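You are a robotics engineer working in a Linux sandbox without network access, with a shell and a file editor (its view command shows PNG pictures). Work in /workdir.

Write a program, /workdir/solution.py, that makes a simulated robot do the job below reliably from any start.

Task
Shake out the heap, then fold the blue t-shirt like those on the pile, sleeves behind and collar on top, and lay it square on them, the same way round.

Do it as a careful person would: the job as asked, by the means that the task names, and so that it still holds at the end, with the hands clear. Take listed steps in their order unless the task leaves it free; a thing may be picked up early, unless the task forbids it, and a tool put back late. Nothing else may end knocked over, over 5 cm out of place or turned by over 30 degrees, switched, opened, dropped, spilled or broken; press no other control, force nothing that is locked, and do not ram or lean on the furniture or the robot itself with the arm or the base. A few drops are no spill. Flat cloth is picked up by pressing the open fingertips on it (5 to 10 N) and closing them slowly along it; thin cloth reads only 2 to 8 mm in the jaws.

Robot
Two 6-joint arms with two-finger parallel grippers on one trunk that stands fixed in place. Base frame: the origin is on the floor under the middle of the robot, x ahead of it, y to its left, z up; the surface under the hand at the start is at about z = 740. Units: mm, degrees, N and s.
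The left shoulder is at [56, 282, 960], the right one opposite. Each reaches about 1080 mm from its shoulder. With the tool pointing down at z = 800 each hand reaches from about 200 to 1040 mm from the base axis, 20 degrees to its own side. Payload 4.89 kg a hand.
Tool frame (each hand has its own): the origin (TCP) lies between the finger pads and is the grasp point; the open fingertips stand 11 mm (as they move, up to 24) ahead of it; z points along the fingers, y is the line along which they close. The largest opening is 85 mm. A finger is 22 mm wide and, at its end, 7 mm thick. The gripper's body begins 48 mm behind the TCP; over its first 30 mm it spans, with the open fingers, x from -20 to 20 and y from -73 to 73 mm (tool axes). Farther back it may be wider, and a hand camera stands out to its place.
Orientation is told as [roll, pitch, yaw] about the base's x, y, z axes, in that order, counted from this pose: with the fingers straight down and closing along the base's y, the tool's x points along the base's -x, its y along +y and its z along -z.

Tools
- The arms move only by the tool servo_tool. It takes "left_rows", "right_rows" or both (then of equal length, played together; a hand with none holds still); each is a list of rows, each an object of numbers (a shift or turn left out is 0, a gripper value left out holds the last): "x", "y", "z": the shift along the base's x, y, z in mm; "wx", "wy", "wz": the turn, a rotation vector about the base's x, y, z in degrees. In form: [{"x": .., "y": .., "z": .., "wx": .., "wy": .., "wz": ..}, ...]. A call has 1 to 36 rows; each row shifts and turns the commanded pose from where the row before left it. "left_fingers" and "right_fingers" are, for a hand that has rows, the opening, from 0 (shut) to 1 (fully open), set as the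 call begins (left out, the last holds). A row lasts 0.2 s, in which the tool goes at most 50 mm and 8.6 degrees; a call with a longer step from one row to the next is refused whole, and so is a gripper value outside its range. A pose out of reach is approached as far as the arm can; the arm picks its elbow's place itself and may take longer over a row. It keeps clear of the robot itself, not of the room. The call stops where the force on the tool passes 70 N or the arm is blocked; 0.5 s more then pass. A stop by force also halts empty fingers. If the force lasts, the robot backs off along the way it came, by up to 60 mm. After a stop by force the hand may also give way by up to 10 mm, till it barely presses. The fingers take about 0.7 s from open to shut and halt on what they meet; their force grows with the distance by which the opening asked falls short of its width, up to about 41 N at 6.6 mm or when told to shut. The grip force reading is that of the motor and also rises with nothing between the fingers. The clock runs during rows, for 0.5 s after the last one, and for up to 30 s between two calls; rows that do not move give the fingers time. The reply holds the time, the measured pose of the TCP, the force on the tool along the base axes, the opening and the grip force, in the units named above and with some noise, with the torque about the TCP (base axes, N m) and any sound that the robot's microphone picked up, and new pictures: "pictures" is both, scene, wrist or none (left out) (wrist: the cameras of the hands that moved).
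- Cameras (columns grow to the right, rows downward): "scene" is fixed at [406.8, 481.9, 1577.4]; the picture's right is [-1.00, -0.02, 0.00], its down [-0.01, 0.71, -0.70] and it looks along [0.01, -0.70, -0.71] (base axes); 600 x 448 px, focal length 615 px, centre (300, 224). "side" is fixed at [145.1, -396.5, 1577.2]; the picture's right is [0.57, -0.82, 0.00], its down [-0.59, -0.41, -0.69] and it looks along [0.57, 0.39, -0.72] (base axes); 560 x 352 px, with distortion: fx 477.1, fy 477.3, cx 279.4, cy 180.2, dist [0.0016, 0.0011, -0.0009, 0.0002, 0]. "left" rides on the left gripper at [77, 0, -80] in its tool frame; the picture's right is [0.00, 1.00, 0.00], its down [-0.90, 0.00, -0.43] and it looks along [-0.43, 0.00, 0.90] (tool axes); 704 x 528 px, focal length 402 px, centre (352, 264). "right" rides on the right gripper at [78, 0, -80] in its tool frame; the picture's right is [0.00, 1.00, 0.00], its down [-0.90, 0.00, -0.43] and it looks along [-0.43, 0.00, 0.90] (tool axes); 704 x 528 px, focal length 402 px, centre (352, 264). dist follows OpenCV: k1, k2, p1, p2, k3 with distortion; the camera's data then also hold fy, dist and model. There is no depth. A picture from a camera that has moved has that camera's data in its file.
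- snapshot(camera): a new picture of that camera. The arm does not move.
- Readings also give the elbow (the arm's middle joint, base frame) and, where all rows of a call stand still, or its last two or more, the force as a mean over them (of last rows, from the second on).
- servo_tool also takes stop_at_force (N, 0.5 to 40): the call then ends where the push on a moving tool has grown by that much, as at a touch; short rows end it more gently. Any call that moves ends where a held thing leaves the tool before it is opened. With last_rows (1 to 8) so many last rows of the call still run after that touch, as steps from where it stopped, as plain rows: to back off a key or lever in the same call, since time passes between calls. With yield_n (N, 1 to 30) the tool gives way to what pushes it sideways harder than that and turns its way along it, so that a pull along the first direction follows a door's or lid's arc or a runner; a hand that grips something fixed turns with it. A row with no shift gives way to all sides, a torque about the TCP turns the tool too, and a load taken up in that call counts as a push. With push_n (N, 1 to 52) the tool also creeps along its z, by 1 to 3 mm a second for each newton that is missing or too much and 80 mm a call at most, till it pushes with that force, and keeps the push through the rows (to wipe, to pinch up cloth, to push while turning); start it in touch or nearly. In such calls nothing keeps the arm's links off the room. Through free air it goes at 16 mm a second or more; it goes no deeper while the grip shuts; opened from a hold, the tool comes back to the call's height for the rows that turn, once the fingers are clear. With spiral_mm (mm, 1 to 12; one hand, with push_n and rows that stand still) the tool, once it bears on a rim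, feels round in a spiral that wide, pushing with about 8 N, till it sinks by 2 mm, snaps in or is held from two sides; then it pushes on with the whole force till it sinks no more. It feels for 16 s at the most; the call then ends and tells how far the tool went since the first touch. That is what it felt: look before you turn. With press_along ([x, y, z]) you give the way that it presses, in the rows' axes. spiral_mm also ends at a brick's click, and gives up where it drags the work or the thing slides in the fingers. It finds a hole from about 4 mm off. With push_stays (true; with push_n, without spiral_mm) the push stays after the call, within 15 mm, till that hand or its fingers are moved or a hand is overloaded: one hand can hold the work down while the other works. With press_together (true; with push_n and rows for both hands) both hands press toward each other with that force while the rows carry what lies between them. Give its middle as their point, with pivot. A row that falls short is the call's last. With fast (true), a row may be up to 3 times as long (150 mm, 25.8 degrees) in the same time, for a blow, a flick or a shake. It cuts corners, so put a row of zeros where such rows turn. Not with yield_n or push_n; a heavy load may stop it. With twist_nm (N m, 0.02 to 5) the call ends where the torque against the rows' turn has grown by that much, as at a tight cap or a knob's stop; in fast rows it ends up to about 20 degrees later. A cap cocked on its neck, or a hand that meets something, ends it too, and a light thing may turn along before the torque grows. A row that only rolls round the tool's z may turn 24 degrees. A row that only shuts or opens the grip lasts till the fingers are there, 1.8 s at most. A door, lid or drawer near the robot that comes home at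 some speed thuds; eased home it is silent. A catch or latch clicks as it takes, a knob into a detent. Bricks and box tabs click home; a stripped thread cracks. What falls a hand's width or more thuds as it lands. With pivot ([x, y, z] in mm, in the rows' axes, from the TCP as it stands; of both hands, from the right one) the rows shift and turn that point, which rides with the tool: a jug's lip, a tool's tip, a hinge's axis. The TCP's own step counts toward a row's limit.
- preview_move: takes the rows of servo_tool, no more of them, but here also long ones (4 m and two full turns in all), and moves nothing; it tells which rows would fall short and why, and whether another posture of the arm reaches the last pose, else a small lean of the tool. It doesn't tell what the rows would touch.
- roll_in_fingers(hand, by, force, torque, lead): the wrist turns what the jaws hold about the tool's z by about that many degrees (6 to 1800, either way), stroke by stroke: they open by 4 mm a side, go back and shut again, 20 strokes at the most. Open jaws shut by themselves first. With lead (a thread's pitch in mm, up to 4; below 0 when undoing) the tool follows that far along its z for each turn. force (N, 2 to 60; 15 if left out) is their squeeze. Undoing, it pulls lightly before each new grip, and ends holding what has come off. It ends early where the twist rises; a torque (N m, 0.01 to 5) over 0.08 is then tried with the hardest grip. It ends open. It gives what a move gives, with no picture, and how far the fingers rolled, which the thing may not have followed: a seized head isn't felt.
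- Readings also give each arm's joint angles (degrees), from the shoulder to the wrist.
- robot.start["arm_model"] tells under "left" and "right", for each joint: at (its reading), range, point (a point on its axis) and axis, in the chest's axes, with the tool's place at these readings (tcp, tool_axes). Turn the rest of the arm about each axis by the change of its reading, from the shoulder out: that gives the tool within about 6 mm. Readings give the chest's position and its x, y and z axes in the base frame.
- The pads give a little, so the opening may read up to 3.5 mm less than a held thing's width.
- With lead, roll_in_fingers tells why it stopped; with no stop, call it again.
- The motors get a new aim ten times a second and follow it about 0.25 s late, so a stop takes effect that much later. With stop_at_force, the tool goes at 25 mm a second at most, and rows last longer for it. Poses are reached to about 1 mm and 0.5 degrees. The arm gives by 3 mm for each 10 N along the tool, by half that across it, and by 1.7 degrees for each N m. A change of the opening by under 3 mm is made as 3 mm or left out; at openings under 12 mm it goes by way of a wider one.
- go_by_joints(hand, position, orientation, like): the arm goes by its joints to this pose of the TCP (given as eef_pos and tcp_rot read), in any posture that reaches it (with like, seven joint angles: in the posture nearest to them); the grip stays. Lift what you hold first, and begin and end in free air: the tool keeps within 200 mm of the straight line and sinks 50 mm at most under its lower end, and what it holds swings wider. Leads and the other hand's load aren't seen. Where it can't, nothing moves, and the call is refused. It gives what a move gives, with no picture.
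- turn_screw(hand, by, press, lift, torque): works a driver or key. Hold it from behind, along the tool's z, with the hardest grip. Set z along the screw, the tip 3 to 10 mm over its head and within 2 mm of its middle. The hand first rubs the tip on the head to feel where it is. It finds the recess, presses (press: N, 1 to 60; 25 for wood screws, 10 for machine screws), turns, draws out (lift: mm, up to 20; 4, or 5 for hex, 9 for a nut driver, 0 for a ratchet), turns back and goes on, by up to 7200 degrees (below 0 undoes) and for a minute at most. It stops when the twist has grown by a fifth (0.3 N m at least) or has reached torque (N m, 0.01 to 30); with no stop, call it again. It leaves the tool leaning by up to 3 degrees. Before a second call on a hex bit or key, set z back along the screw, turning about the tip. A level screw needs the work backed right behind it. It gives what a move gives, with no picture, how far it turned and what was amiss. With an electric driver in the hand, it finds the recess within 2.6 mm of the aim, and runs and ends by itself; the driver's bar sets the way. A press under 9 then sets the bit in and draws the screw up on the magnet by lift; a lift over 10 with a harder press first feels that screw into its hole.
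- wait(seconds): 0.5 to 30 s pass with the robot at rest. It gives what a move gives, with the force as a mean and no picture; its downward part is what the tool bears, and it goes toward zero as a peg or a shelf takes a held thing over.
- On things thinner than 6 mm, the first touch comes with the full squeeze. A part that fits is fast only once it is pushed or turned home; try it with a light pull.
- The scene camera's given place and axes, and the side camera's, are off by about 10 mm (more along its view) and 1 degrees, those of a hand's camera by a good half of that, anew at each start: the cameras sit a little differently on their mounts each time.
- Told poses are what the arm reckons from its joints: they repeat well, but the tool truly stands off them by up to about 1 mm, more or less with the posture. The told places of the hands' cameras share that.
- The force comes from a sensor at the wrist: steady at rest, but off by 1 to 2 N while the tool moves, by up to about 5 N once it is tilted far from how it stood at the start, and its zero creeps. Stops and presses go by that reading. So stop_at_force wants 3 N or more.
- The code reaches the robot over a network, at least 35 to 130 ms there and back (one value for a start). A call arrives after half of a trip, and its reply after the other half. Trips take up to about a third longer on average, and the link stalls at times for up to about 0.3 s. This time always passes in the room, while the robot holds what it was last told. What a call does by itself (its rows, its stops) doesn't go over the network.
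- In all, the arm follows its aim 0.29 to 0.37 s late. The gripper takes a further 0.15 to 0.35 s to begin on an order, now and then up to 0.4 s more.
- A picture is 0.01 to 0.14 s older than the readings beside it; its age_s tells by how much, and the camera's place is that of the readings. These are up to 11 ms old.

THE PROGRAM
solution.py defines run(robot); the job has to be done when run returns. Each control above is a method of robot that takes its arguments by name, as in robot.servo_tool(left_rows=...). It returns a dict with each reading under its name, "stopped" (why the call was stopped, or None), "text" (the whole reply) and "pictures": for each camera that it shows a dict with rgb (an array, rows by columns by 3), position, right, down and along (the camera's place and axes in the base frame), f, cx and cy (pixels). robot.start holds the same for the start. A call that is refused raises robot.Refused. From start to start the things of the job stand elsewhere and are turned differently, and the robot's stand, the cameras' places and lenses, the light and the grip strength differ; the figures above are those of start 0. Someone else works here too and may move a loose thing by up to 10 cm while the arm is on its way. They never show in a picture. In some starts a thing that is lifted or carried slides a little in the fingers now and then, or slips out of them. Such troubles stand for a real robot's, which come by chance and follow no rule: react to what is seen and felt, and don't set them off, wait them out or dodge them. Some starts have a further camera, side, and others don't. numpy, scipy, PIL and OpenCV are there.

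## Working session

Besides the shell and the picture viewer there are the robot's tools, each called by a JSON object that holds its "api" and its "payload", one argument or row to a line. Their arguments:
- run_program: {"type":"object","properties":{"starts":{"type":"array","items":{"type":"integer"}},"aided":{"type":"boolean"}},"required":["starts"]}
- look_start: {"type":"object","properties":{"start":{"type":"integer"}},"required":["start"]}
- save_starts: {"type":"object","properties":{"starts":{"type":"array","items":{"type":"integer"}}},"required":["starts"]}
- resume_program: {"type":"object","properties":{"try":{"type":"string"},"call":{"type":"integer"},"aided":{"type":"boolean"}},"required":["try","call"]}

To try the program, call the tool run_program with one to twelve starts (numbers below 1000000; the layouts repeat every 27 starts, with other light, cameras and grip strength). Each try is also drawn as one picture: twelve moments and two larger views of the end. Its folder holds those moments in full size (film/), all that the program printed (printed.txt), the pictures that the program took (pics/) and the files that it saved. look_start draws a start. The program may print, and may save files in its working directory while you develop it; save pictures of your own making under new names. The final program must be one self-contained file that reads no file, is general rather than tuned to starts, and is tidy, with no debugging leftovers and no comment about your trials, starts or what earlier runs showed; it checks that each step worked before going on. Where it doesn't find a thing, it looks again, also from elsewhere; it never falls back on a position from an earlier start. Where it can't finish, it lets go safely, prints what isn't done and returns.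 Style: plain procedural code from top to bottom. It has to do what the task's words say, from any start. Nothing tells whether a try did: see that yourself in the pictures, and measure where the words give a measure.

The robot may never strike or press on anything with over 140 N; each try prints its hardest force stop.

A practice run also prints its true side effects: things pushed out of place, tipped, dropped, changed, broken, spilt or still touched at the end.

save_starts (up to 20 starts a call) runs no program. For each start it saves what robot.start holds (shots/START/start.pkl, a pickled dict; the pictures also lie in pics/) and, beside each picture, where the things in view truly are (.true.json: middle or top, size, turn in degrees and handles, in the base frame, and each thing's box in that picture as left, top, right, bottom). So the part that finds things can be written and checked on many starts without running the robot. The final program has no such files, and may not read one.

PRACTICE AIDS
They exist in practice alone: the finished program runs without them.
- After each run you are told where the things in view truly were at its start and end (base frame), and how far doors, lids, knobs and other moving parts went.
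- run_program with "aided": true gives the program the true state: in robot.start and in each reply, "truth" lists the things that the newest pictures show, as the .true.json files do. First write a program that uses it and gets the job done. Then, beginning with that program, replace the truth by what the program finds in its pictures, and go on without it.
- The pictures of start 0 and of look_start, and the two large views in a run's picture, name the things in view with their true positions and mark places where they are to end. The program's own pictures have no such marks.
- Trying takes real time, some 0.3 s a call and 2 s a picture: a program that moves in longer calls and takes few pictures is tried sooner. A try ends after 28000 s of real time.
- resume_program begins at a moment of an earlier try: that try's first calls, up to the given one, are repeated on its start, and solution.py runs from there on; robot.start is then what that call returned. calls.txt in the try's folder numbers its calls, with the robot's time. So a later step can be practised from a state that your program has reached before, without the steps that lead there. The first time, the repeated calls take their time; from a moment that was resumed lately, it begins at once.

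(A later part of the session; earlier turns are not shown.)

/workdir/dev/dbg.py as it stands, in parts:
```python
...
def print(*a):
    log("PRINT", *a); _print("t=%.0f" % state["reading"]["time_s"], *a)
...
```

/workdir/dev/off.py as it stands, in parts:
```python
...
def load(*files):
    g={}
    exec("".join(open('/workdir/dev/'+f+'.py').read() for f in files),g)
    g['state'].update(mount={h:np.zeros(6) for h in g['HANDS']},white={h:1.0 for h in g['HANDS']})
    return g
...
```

View /workdir/dev/m_scene.png

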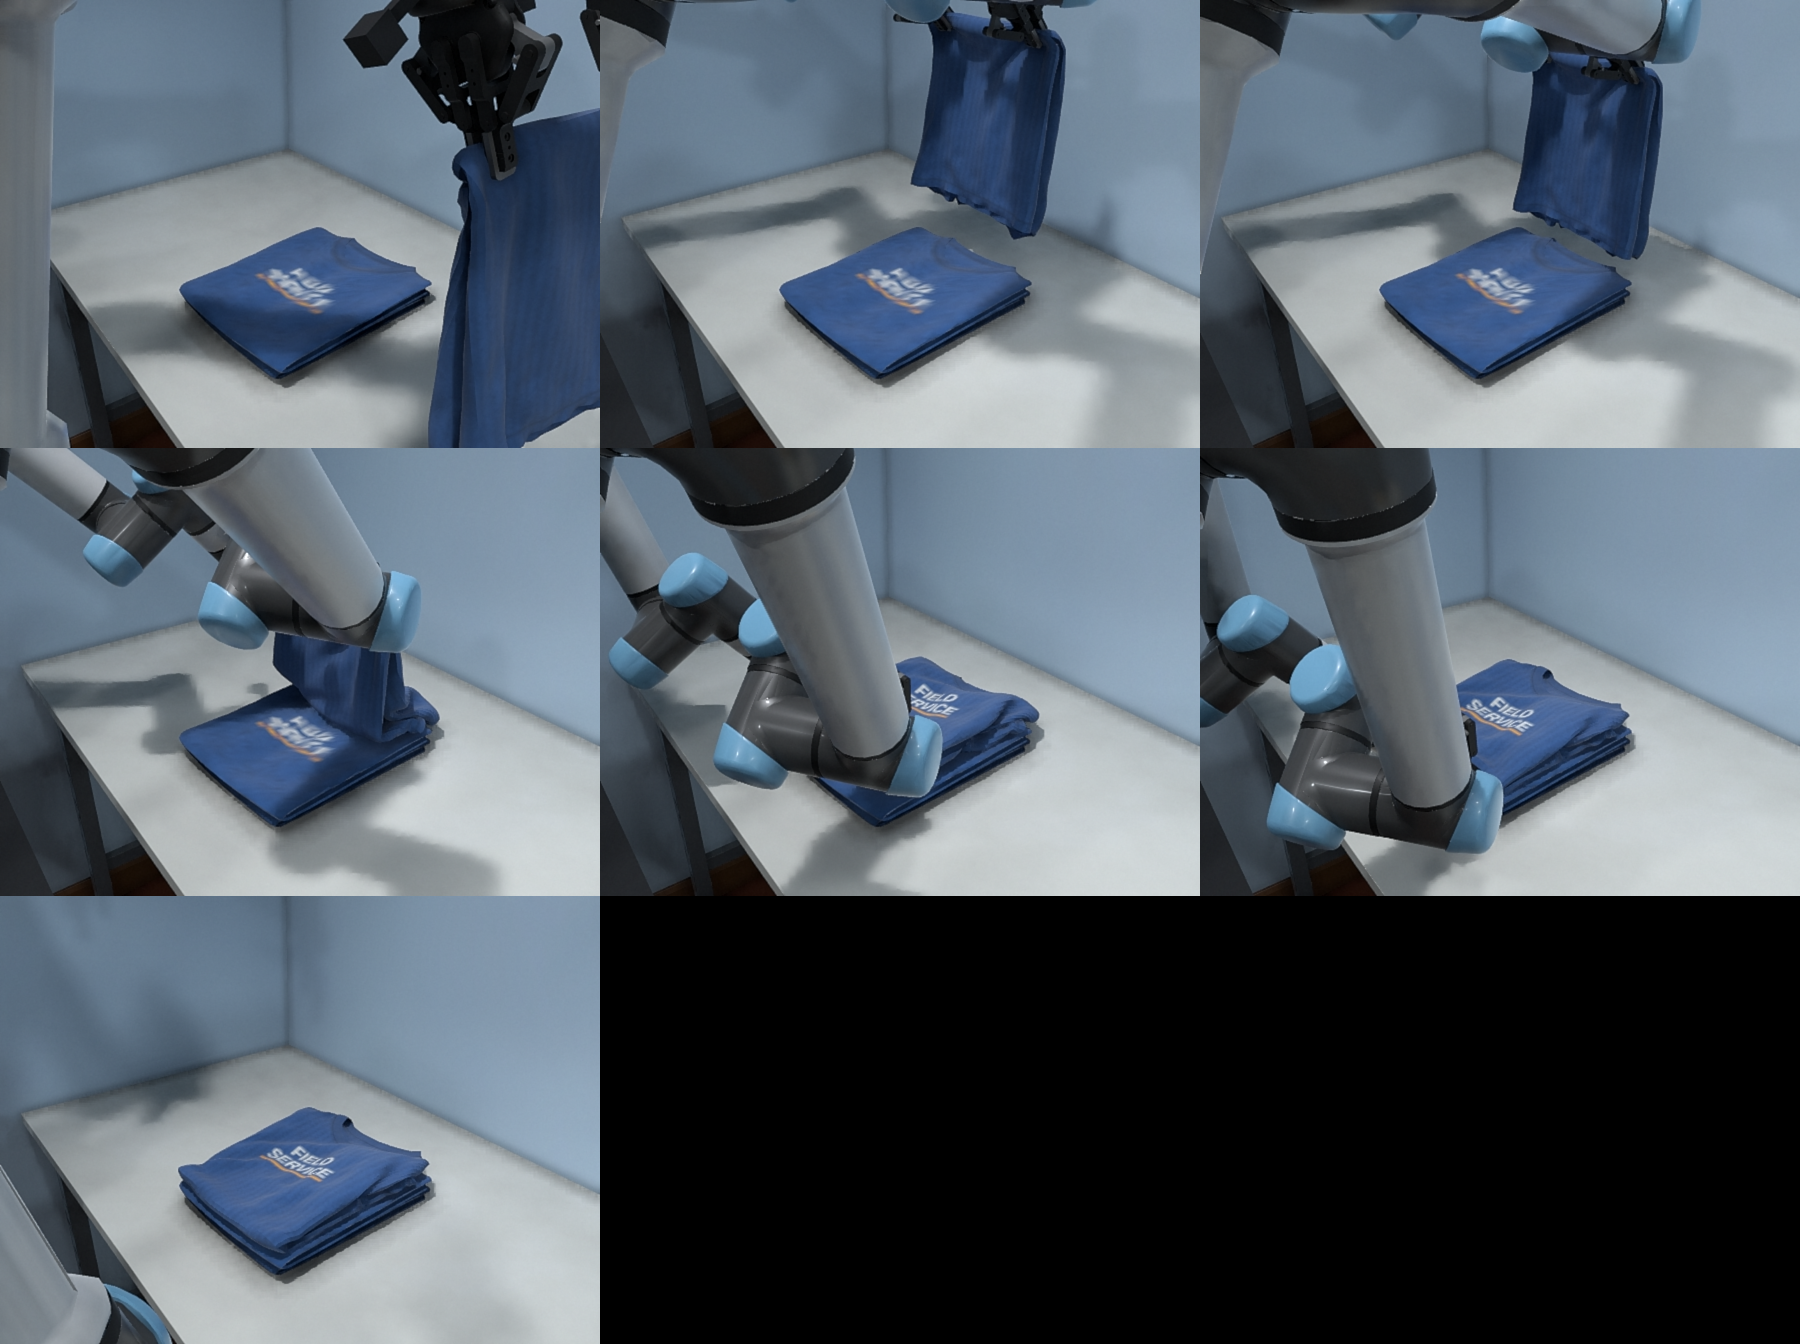

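View /workdir/dev/m_side.png

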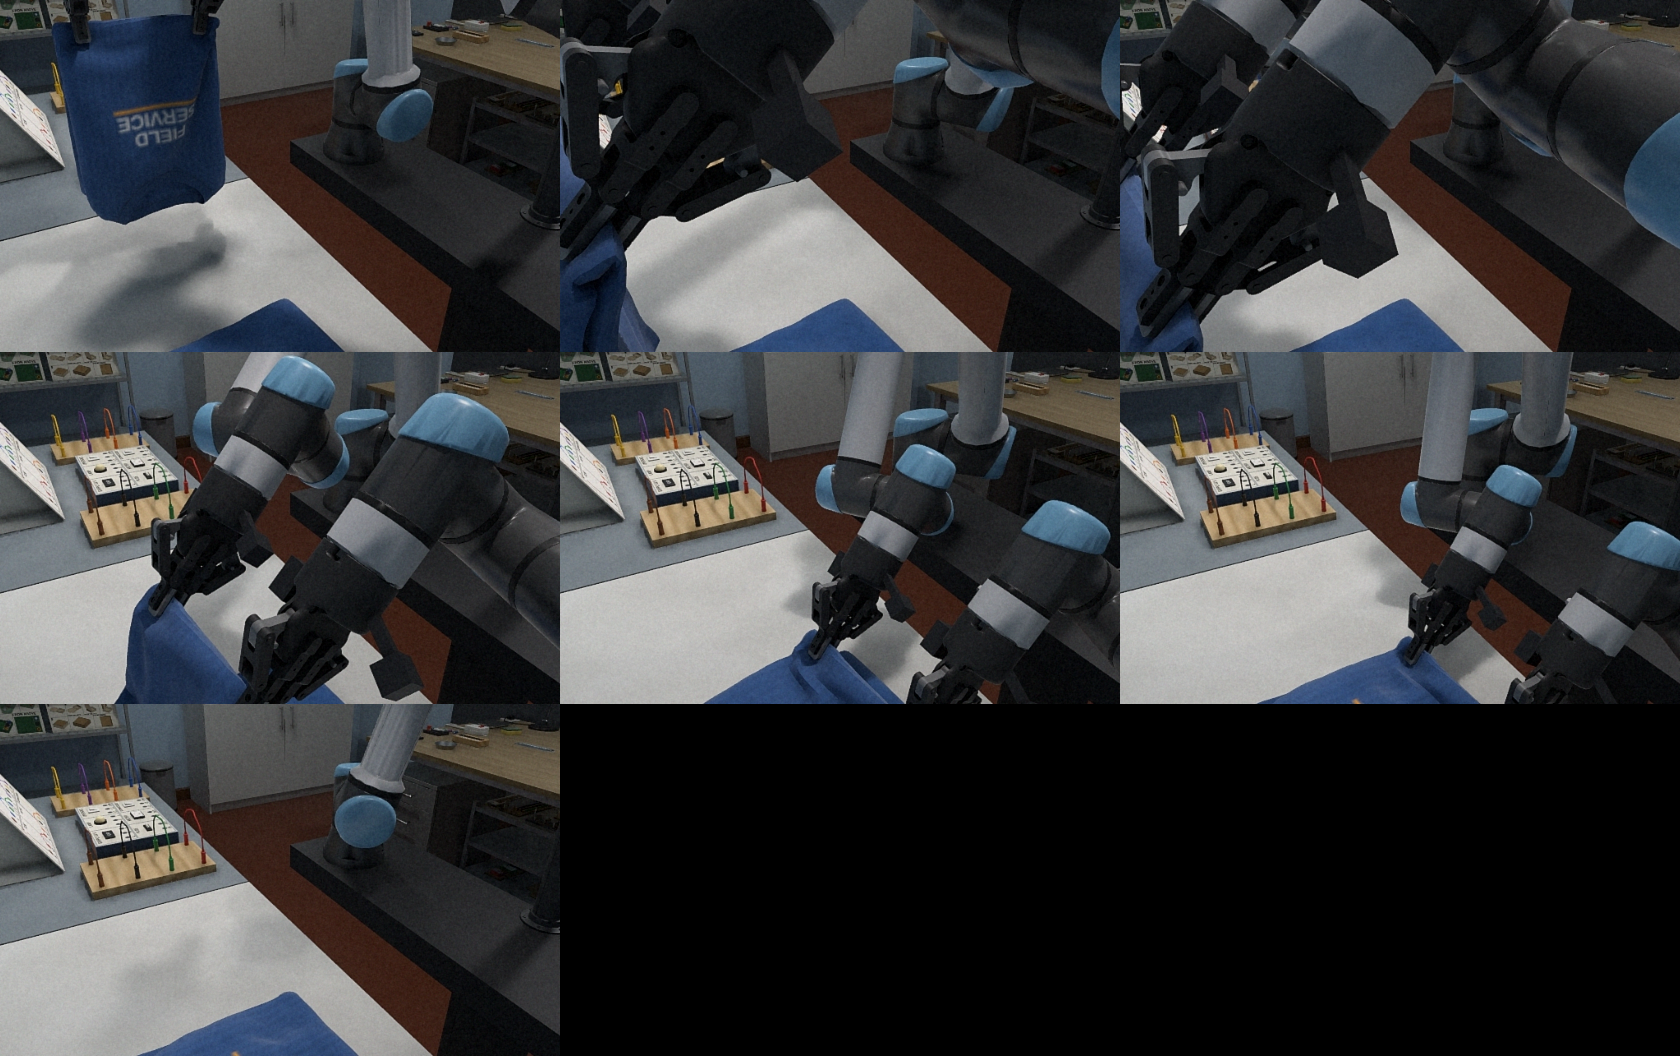

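View /workdir/dev/m2.png

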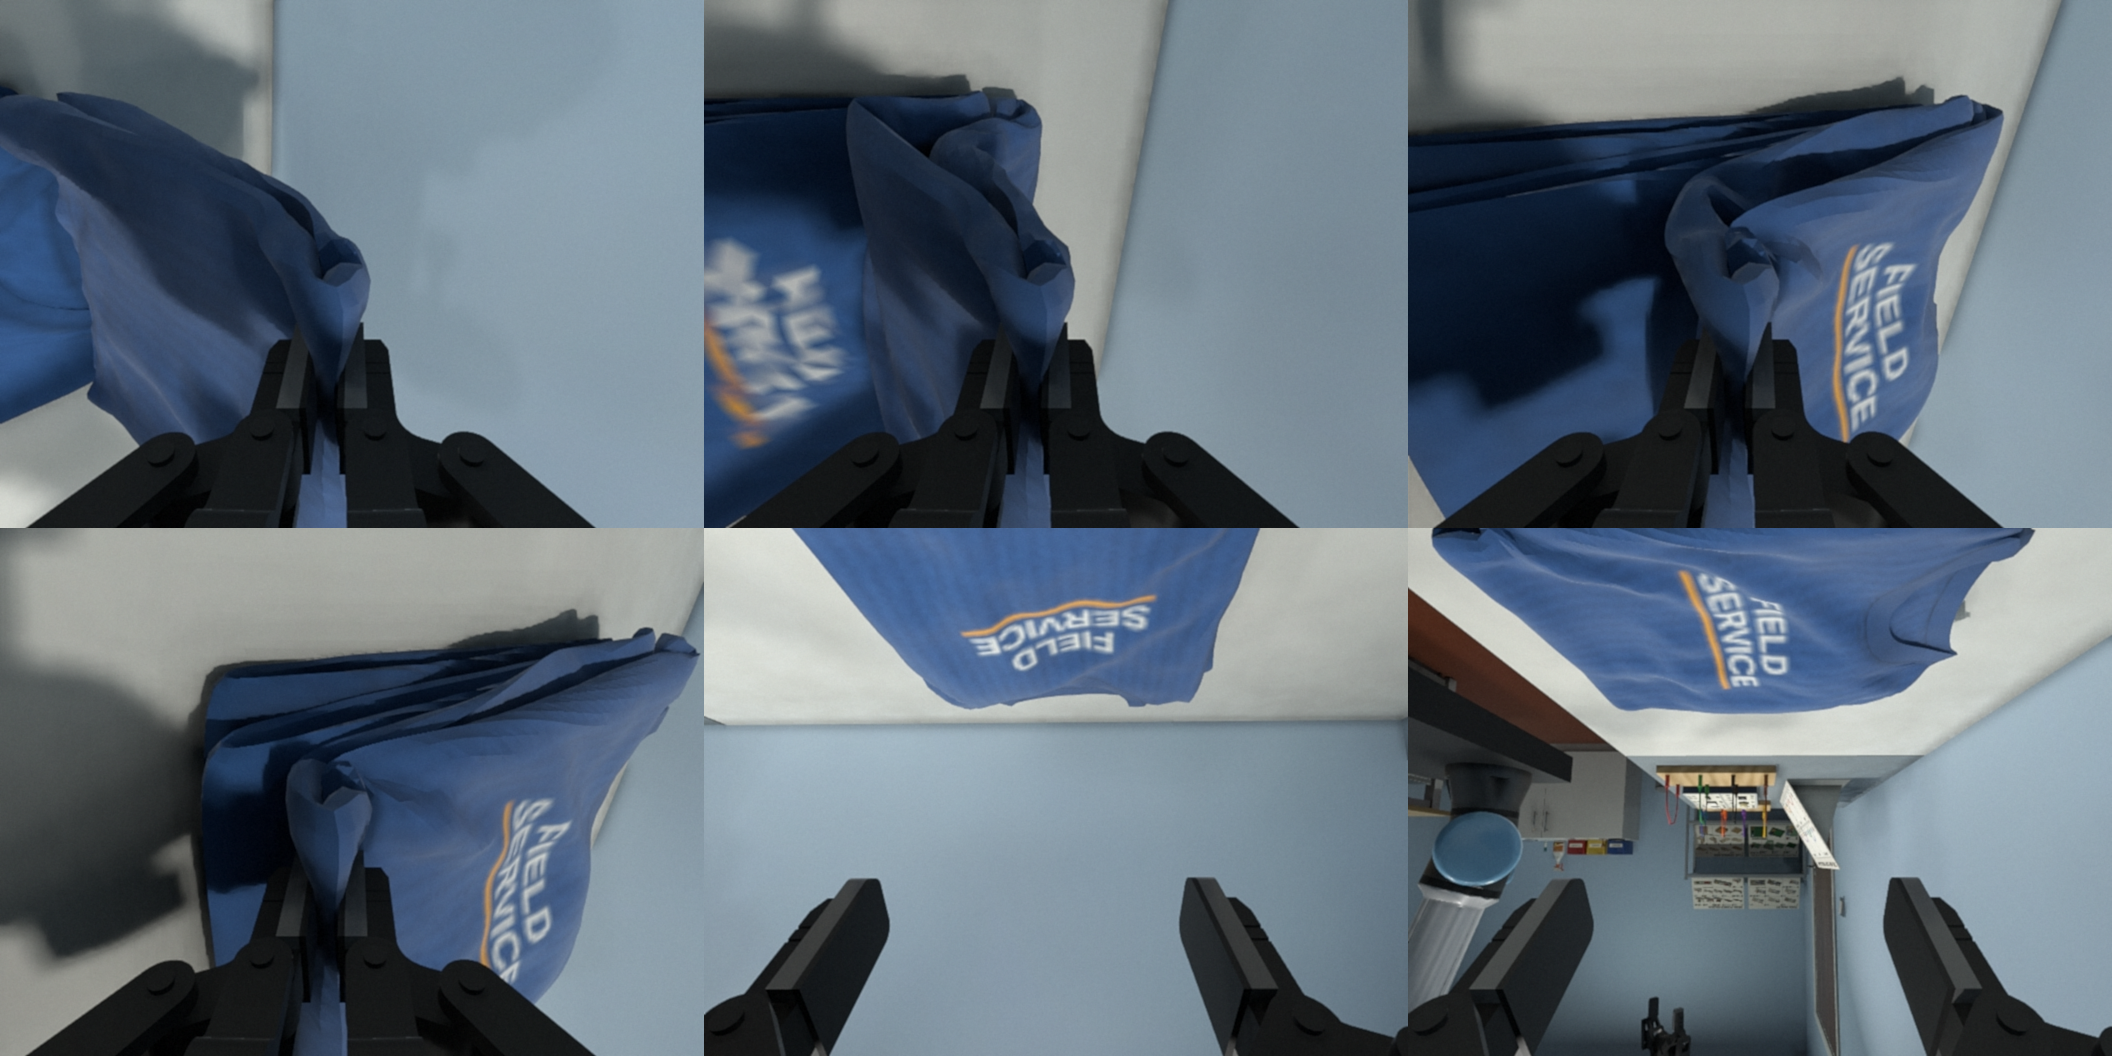

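```bash
cd /workdir/runs/051_start117; python3 -c "
import cv2,numpy as np
a=cv2.imread('s1_side.png')[0:240,30:250]; a=np.uint8(np.clip(cv2.resize(a,None,fx=4,fy=4,interpolation=cv2.INTER_CUBIC)*2.0,0,255))
b=cv2.imread('s7_scene.png')[190:400,160:450]; b=np.uint8(np.clip(cv2.resize(b,(int(290*960/210),960),interpolation=cv2.INTER_CUBIC)*1.5,0,255))
cv2.imwrite('/workdir/dev/m2.png',np.hstack([a,b]))
"; cd ../048_start117; python3 -c "
import cv2,numpy as np
ims=[cv2.imread('top_%02d.png'%k) for k in (3,4,5,6)]
cv2.imwrite('/workdir/dev/m3.png',cv2.resize(np.vstack([np.hstack(ims[:2]),np.hstack(ims[2:])]),None,fx=1.5,fy=1.5))"
```

```text
(no output)
```

View /workdir/dev/m2.png

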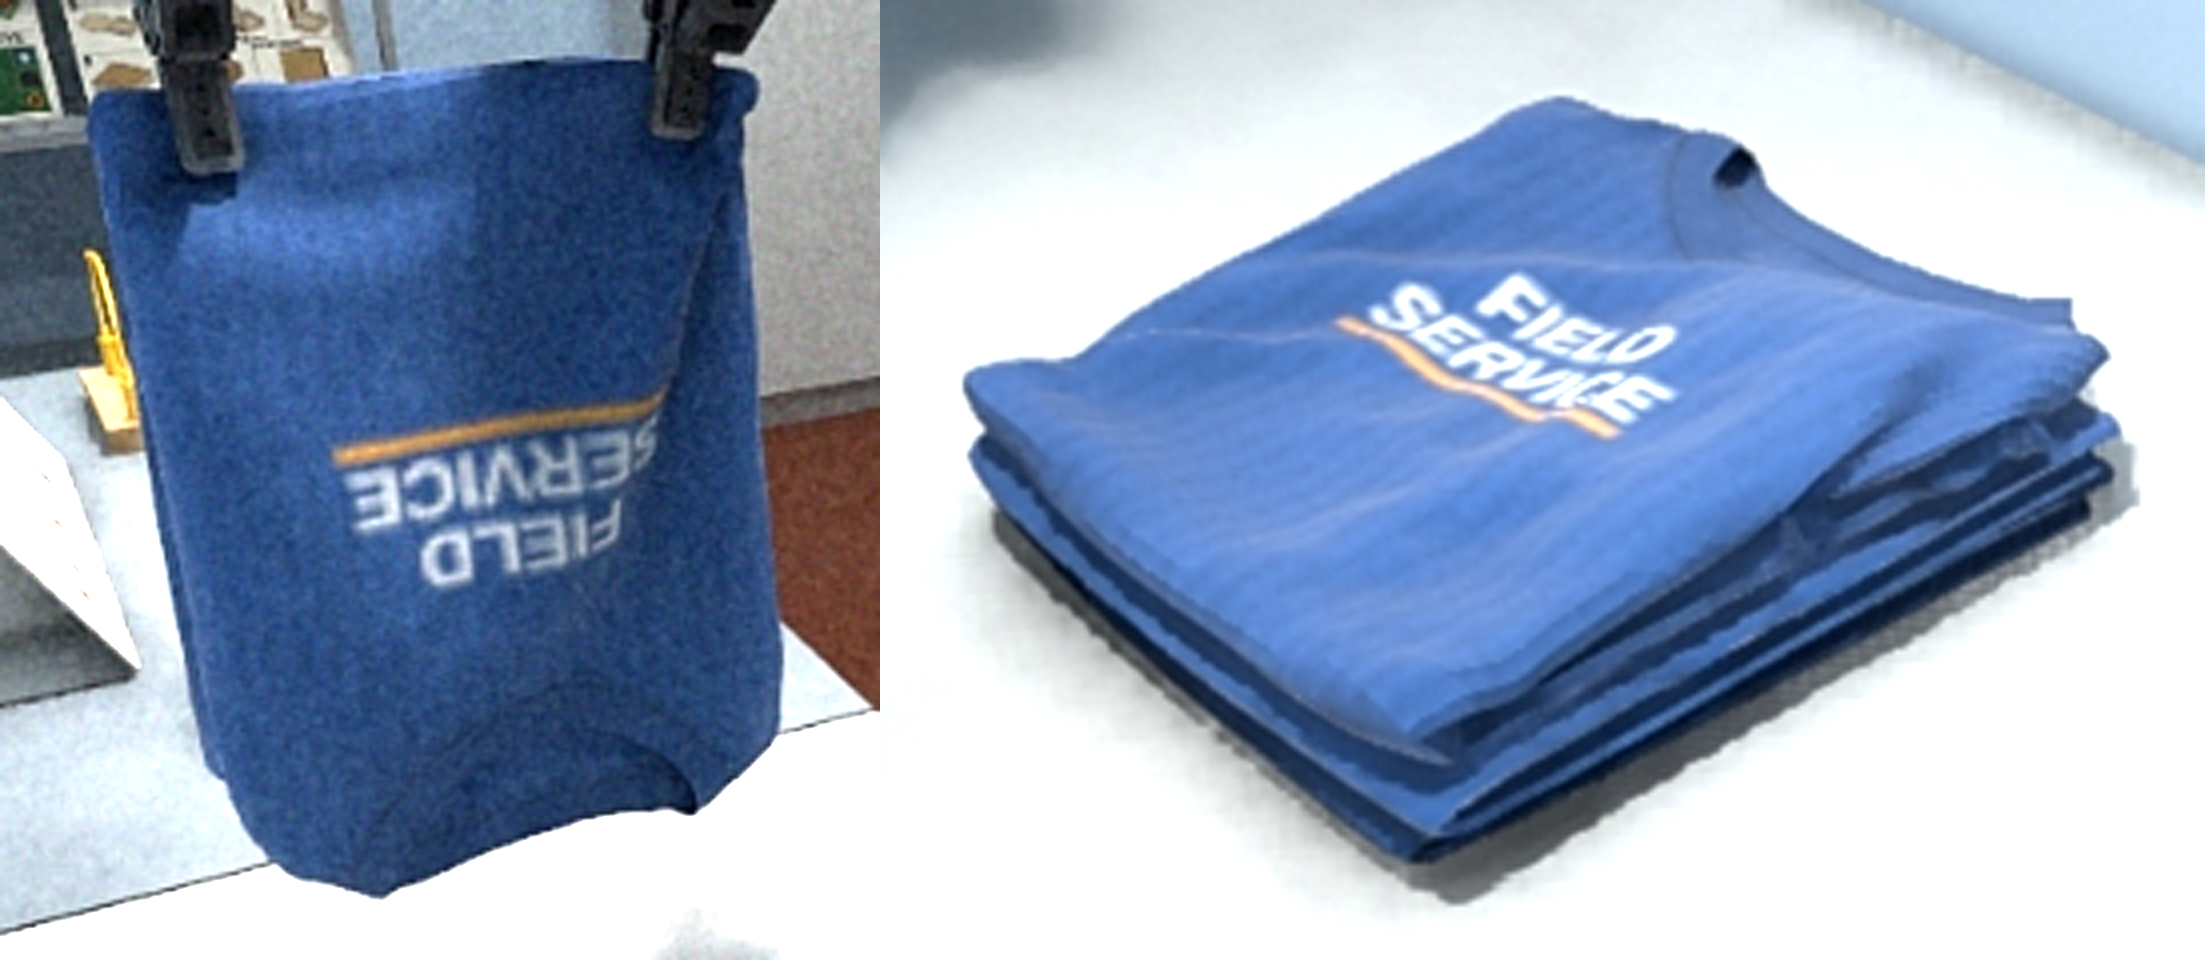

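View /workdir/dev/m3.png

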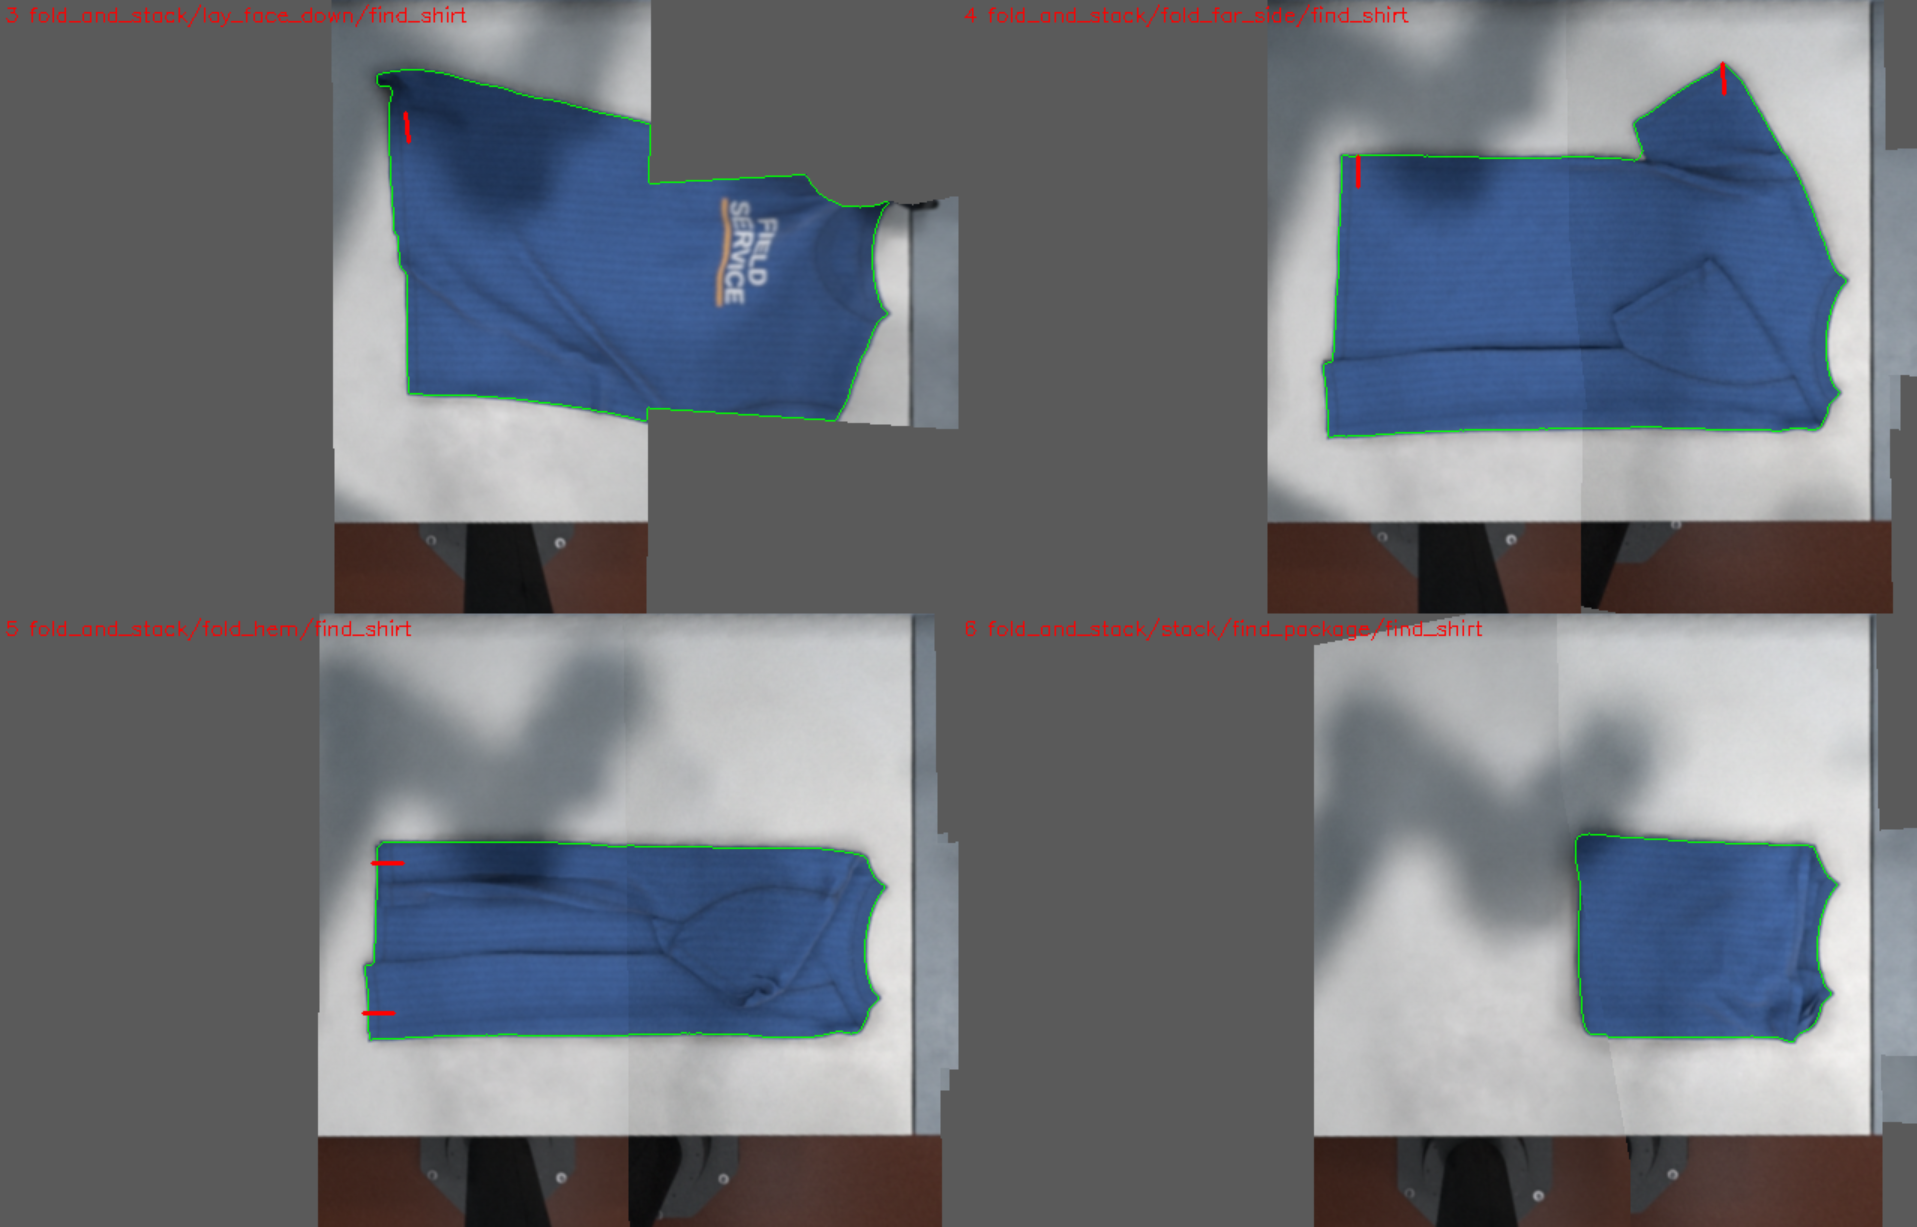

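```bash
cd /workdir/runs; python3 -c "
import pickle,glob
for r in sorted(glob.glob('048_*')):
    f=sorted(glob.glob(r+'/v_*_left.pkl'))[-1]
    d=pickle.load(open(f,'rb'))
    for t in d['truth'] or []:
        if 'shirt' in t['name'] or 'pile' in t['name']: print(r,{k:v for k,v in t.items() if k!='box'})
" | cut -c1-700; cat /workdir/dev/fin2.py; cat /workdir/dev/st2.py
```

```text
048_start109 {'name': 'blue t-shirt', 'centre': [461.0, 378.0, 793.0], 'corners': [[311.0, 511.0, 804.0], [305.0, 255.0, 812.0], [626.0, 244.0, 794.0], [613.0, 520.0, 782.0]], 'top_z': 828.0, 'own_corners': [[617.0, 442.0, 784.0], [578.0, 294.0, 794.0], [528.0, 402.0, 785.0], [546.0, 337.0, 807.0]], 'lies_open': 0.28, 'neck': [639.0, 373.0, 781.0]}
048_start111 {'name': 'blue t-shirt', 'centre': [621.0, 599.0, 793.0], 'corners': [[471.0, 735.0, 805.0], [457.0, 476.0, 791.0], [787.0, 465.0, 792.0], [787.0, 730.0, 786.0]], 'top_z': 823.0, 'own_corners': [[772.0, 646.0, 790.0], [746.0, 521.0, 789.0], [688.0, 634.0, 788.0], [696.0, 545.0, 808.0]], 'lies_open': 0.28, 'neck': [801.0, 595.0, 781.0]}
048_start113 {'name': 'blue t-shirt', 'centre': [720.0, 371.0, 794.0], 'corners': [[551.0, 479.0, 803.0], [577.0, 228.0, 801.0], [906.0, 296.0, 782.0], [867.0, 520.0, 798.0]], 'top_z': 820.0, 'own_corners': [[875.0, 468.0, 784.0], [859.0, 325.0, 787.0], [786.0, 422.0, 790.0], [796.0, 322.0, 813.0]], 'lies_open': 0.26, 'neck': [887.0, 400.0, 781.0]}
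048_start117 {'name': 'blue t-shirt', 'centre': [587.0, 440.0, 793.0], 'corners': [[418.0, 556.0, 803.0], [443.0, 298.0, 796.0], [776.0, 354.0, 781.0], [723.0, 599.0, 788.0]], 'top_z': 823.0, 'own_corners': [[740.0, 514.0, 781.0], [719.0, 381.0, 788.0], [669.0, 449.0, 801.0], [668.0, 409.0, 815.0]], 'lies_open': 0.27, 'neck': [762.0, 462.0, 781.0]}
048_start118 {'name': 'blue t-shirt', 'centre': [713.0, 528.0, 791.0], 'corners': [[563.0, 662.0, 802.0], [551.0, 411.0, 798.0], [880.0, 382.0, 780.0], [876.0, 667.0, 773.0]], 'top_z': 816.0, 'own_corners': [[860.0, 593.0, 781.0], [849.0, 428.0, 783.0], [786.0, 561.0, 798.0], [792.0, 474.0, 806.0]], 'lies_open': 0.28, 'neck': [895.0, 511.0, 781.0]}
048_start119 {'name': 'blue t-shirt', 'centre': [714.0, 455.0, 792.0], 'corners': [[537.0, 357.0, 791.0], [874.0, 309.0, 795.0], [886.0, 575.0, 788.0], [577.0, 608.0, 795.0]], 'top_z': 820.0, 'own_corners': [[889.0, 508.0, 784.0], [838.0, 366.0, 787.0], [808.0, 451.0, 796.0], [756.0, 395.0, 801.0]], 'lies_open': 0.28, 'neck': [888.0, 440.0, 781.0]}
048_start121 {'name': 'blue t-shirt', 'centre': [621.0, 620.0, 792.0], 'corners': [[461.0, 750.0, 794.0], [481.0, 483.0, 797.0], [814.0, 524.0, 791.0], [773.0, 770.0, 790.0]], 'top_z': 818.0, 'own_corners': [[762.0, 688.0, 797.0], [754.0, 540.0, 785.0], [699.0, 673.0, 789.0], [682.0, 583.0, 801.0]], 'lies_open': 0.29, 'neck': [794.0, 650.0, 781.0]}
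048_start122 {'name': 'blue t-shirt', 'centre': [547.0, 584.0, 794.0], 'corners': [[374.0, 474.0, 791.0], [694.0, 432.0, 788.0], [729.0, 689.0, 785.0], [412.0, 735.0, 807.0]], 'top_z': 828.0, 'own_corners': [[706.0, 625.0, 784.0], [657.0, 494.0, 792.0], [609.0, 620.0, 790.0], [622.0, 523.0, 813.0]], 'lies_open': 0.27, 'neck': [726.0, 558.0, 781.0]}
048_start125 {'name': 'blue t-shirt', 'centre': [597.0, 833.0, 791.0], 'corners': [[420.0, 932.0, 805.0], [466.0, 683.0, 793.0], [797.0, 737.0, 792.0], [722.0, 992.0, 794.0]], 'top_z': 817.0, 'own_corners': [[733.0, 973.0, 781.0], [742.0, 792.0, 788.0], [666.0, 882.0, 784.0], [660.0, 793.0, 803.0]], 'lies_open': 0.28, 'neck': [769.0, 866.0, 781.0]}
048_start128 {'name': 'blue t-shirt', 'centre': [722.0, 431.0, 792.0], 'corners': [[568.0, 566.0, 799.0], [568.0, 301.0, 793.0], [893.0, 312.0, 791.0], [886.0, 564.0, 789.0]], 'top_z': 819.0, 'own_corners': [[869.0, 493.0, 784.0], [854.0, 347.0, 787.0], [794.0, 453.0, 784.0], [795.0, 387.0, 808.0]], 'lies_open': 0.27, 'neck': [902.0, 444.0, 781.0]}
048_start132 {'name': 'blue t-shirt', 'centre': [542.0, 529.0, 793.0], 'corners': [[369.0, 637.0, 799.0], [407.0, 378.0, 794.0], [730.0, 427.0, 790.0], [683.0, 684.0, 787.0]], 'top_z': 821.0, 'own_corners': [[677.0, 632.0, 786.0], [682.0, 474.0, 784.0], [619.0, 555.0, 784.0], [623.0, 497.0, 799.0]], 'lies_open': 0.29, 'neck': [722.0, 560.0, 781.0]}
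048_start134 {'name': 'blue t-shirt', 'centre': [546.0, 955.0, 792.0], 'corners': [[389.0, 1077.0, 801.0], [391.0, 825.0, 803.0], [731.0, 847.0, 789.0], [699.0, 1091.0, 802.0]], 'top_z': 818.0, 'own_corners': [[707.0, 1063.0, 788.0], [671.0, 895.0, 794.0], [618.0, 979.0, 802.0], [606.0, 903.0, 804.0]], 'lies_open': 0.27, 'neck': [720.0, 957.0, 781.0]}
"""fin2.py RUNDIRS...: for each lay, the package before and the stack after, with rectangles"""
from off import *
src=open('fin.py').read(); exec(src[src.index("g=load"):src.index("ims=[]")])
ims=[]
for r in sys.argv[1:]:
  for r in sorted(glob.glob('/workdir/runs/'+r)):
    F=sorted(glob.glob(r+'/v_*.pkl')); P=[pickle.load(open(f,'rb')) for f in F]; W=[p['where'] for p in P]; s=r.split('/')[-1].replace('start','')
    for n in [i for i in range(len(W)-1) if 'lay_package' in W[i] and 'lay_package' not in W[i+1]]:
        j=[i for i in range(max(n-6,0),n) if 'find_package' in W[i]][-2:]
        st.update(P[j[-1]]['state']); V=[view(g,F[i]) for i in j]
        cl=cloth_in(V,[752])[0]&~grown(filled(st['pile']['outline']),10); o=outline_of(patches(cl)[0]); b=box_of(o,-Y)
        if b['width']>b['length']: b=box_of(o,X)
        ims.append(crop(V,b,752,'%s pkg %.0fx%.0f ax %.1f'%(s,b['width'],b['length'],heading(b['axis']))))
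        K=[n+1]
        while K[-1]+1<len(W) and 'stack/find_pile' in W[K[-1]+1]: K.append(K[-1]+1)
        if 'find_pile' in W[-1] and not any('lay_package' in w for w in W[n+1:]): K.append(len(W)-1)
        for k in K[:1]+K[1:][-1:]:
            st.update(P[k]['state']); b=st['pile']; t=[x for x in P[k]['truth'] or [] if 'own_corners' in x]; V=[view(g,F[k])]
            if 'push' in W[k]: b=box_of(outline_of(patches(cloth_in(V,[774,789])[0])[0]),b['axis'])
            if 'find_package' in W[k]: V.append(view(g,F[k+1])); b=box_of(outline_of(patches(cloth_in(V,[752])[0]&~grown(filled(st['pile']['outline']),10))[0]),X)
            ims.append(crop(V,b,793 if len(V)==1 else 752,'%s %s top %s'%(s,'end %.0fx%.0f'%(b['width'],b['length']) if 'stack/find_pile' not in W[k] else 'laid',t[0]['top_z'] if t else ''),t[0]['corners']+[t[0]['neck']] if t else ()))
mont(ims,'/workdir/dev/m.png',6 if len(ims)<25 else 9,*((320,376) if len(ims)<25 else (222,261)))
"""statistics of the face-down lay and of the strip"""
from off import *
g=load('motion','see','shape','steps'); st=g['state']; globals().update({k:v for k,v in g.items() if callable(v) or k in 'X Y'.split()})
from off import view
for r in sys.argv[1:]:
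  for r in sorted(glob.glob('/workdir/runs/'+r)):
    F=sorted(glob.glob(r+'/v_*.pkl')); P=[pickle.load(open(f,'rb')) for f in F]; W=[p['where'] for p in P]; s=r.split('/')[-1].replace('start','')
    for n in range(1,len(W)):
        key=[k for k in ('fold_far_side/find_shirt','fold_hem/find_shirt') if k in W[n] and k not in W[n-1]]
        if not key: continue
        j=[i for i in range(n,min(n+4,len(W))) if all(key[0] in w for w in W[n:i+1])]
        st.update(P[n]['state']); V=[view(g,F[i]) for i in j]
        o=outline_of(patches(cloth_in(V,[744])[0]&~grown(filled(st['pile']['outline']),10))[0])
        if 'far' in key[0]:
            point,axis,miss=line_through(edge_facing(o,-X)); axis*=-np.sign(axis[1]); c=collar_of(o,axis)
            if not c: print(s,'no collar'); continue
            below,beside=(c[0]-o)@axis,(o-point)@left_of(axis); k=(below+beside).argmax()
            print('\n%-7s miss %.1f collar %3.0f ang %4.1f hem beside %3.0f below %3.0f/%3.0f sleeve %3.0f'%(s,miss,(c[0]-point)@left_of(axis),angle_between(axis,c[1]),beside[k],below[k],below.max(),beside.max()),end='')
        else:
            b=box_of(o,-Y); c=collar_of(o,b['axis'])
            print(' | strip %3.0f x %3.0f over %2.0f collar %s'%(b['width'],b['length'],overhang(o,b),'%3.0f ang %4.1f'%((c[0]-b['foot'])@left_of(b['axis']),angle_between(b['axis'],c[1])) if c else '?'),end='')
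```

```bash
cd /workdir/runs; for r in 048_* 047_*; do echo -n "$r "; grep "^OVERHANG fold_and_stack/stack [0-9]" $r/log.txt | cut -d' ' -f3- | tr '\n' ' '; echo; done; cd ../dev; python3 fin2.py '048*'; diff old/steps_049.py steps.py && echo same; ls old
```

```text
048_start109 18.4 left 18 right 4 near 3 far 10 
048_start111 10.2 left 9 right 8 near 3 far 10 
048_start113 9.5 left 10 right 3 near -2 far 7 
048_start117 15.3 left 15 right 3 near 5 far 8 
048_start118 14.8 left 14 right 15 near 6 far 12 
048_start119 11.2 left 8 right 11 near 1 far 11 
048_start121 18.5 left 7 right 19 near 4 far 11 
048_start122 8.9 left 9 right -1 near 7 far 6 
048_start125 16.9 left 17 right 5 near 7 far 9 
048_start128 12.8 left 11 right 7 near -2 far 13 
048_start132 21.4 left 21 right 6 near 5 far 18 
048_start134 12.9 left 13 right 3 near 8 far 4 
047_start107 15.3 left 15 right 7 near 5 far -3 
047_start50 10.5 left 10 right 9 near 10 far -3 
047_start54 11.8 left 12 right 8 near 6 far 3 
047_start69 8.9 left 9 right 2 near 8 far -5 
047_start72 11.3 left 11 right 7 near 2 far -2 
047_start88 19.0 left 19 right 14 near 8 far 14 
047_start89 22.6 left 23 right 4 near 13 far -4 
047_start98 14.5 left 4 right 15 near 2 far -4 
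same
dbg_041.py
dry_041.py
e1.py
e10.py
e11.py
e12.py
e13.py
e14.py
e15.py
e16.py
e17.py
e18.py
e19.py
e2.py
e20.py
e21.py
e22.py
e23.py
e24.py
e25.py
e26.py
e3.py
e4.py
e5.py
e6.py
e7.py
e8.py
e9.py
final_049.py
motion_034.py
motion_035.py
motion_036.py
motion_041.py
motion_043.py
motion_049.py
motion_old.py
see_035.py
see_036.py
see_041.py
see_043.py
see_049.py
shape_034.py
shape_035.py
shape_036.py
shape_041.py
shape_043.py
shape_049.py
steps_034.py
steps_035.py
steps_036.py
steps_041.py
steps_043.py
steps_049.py
```

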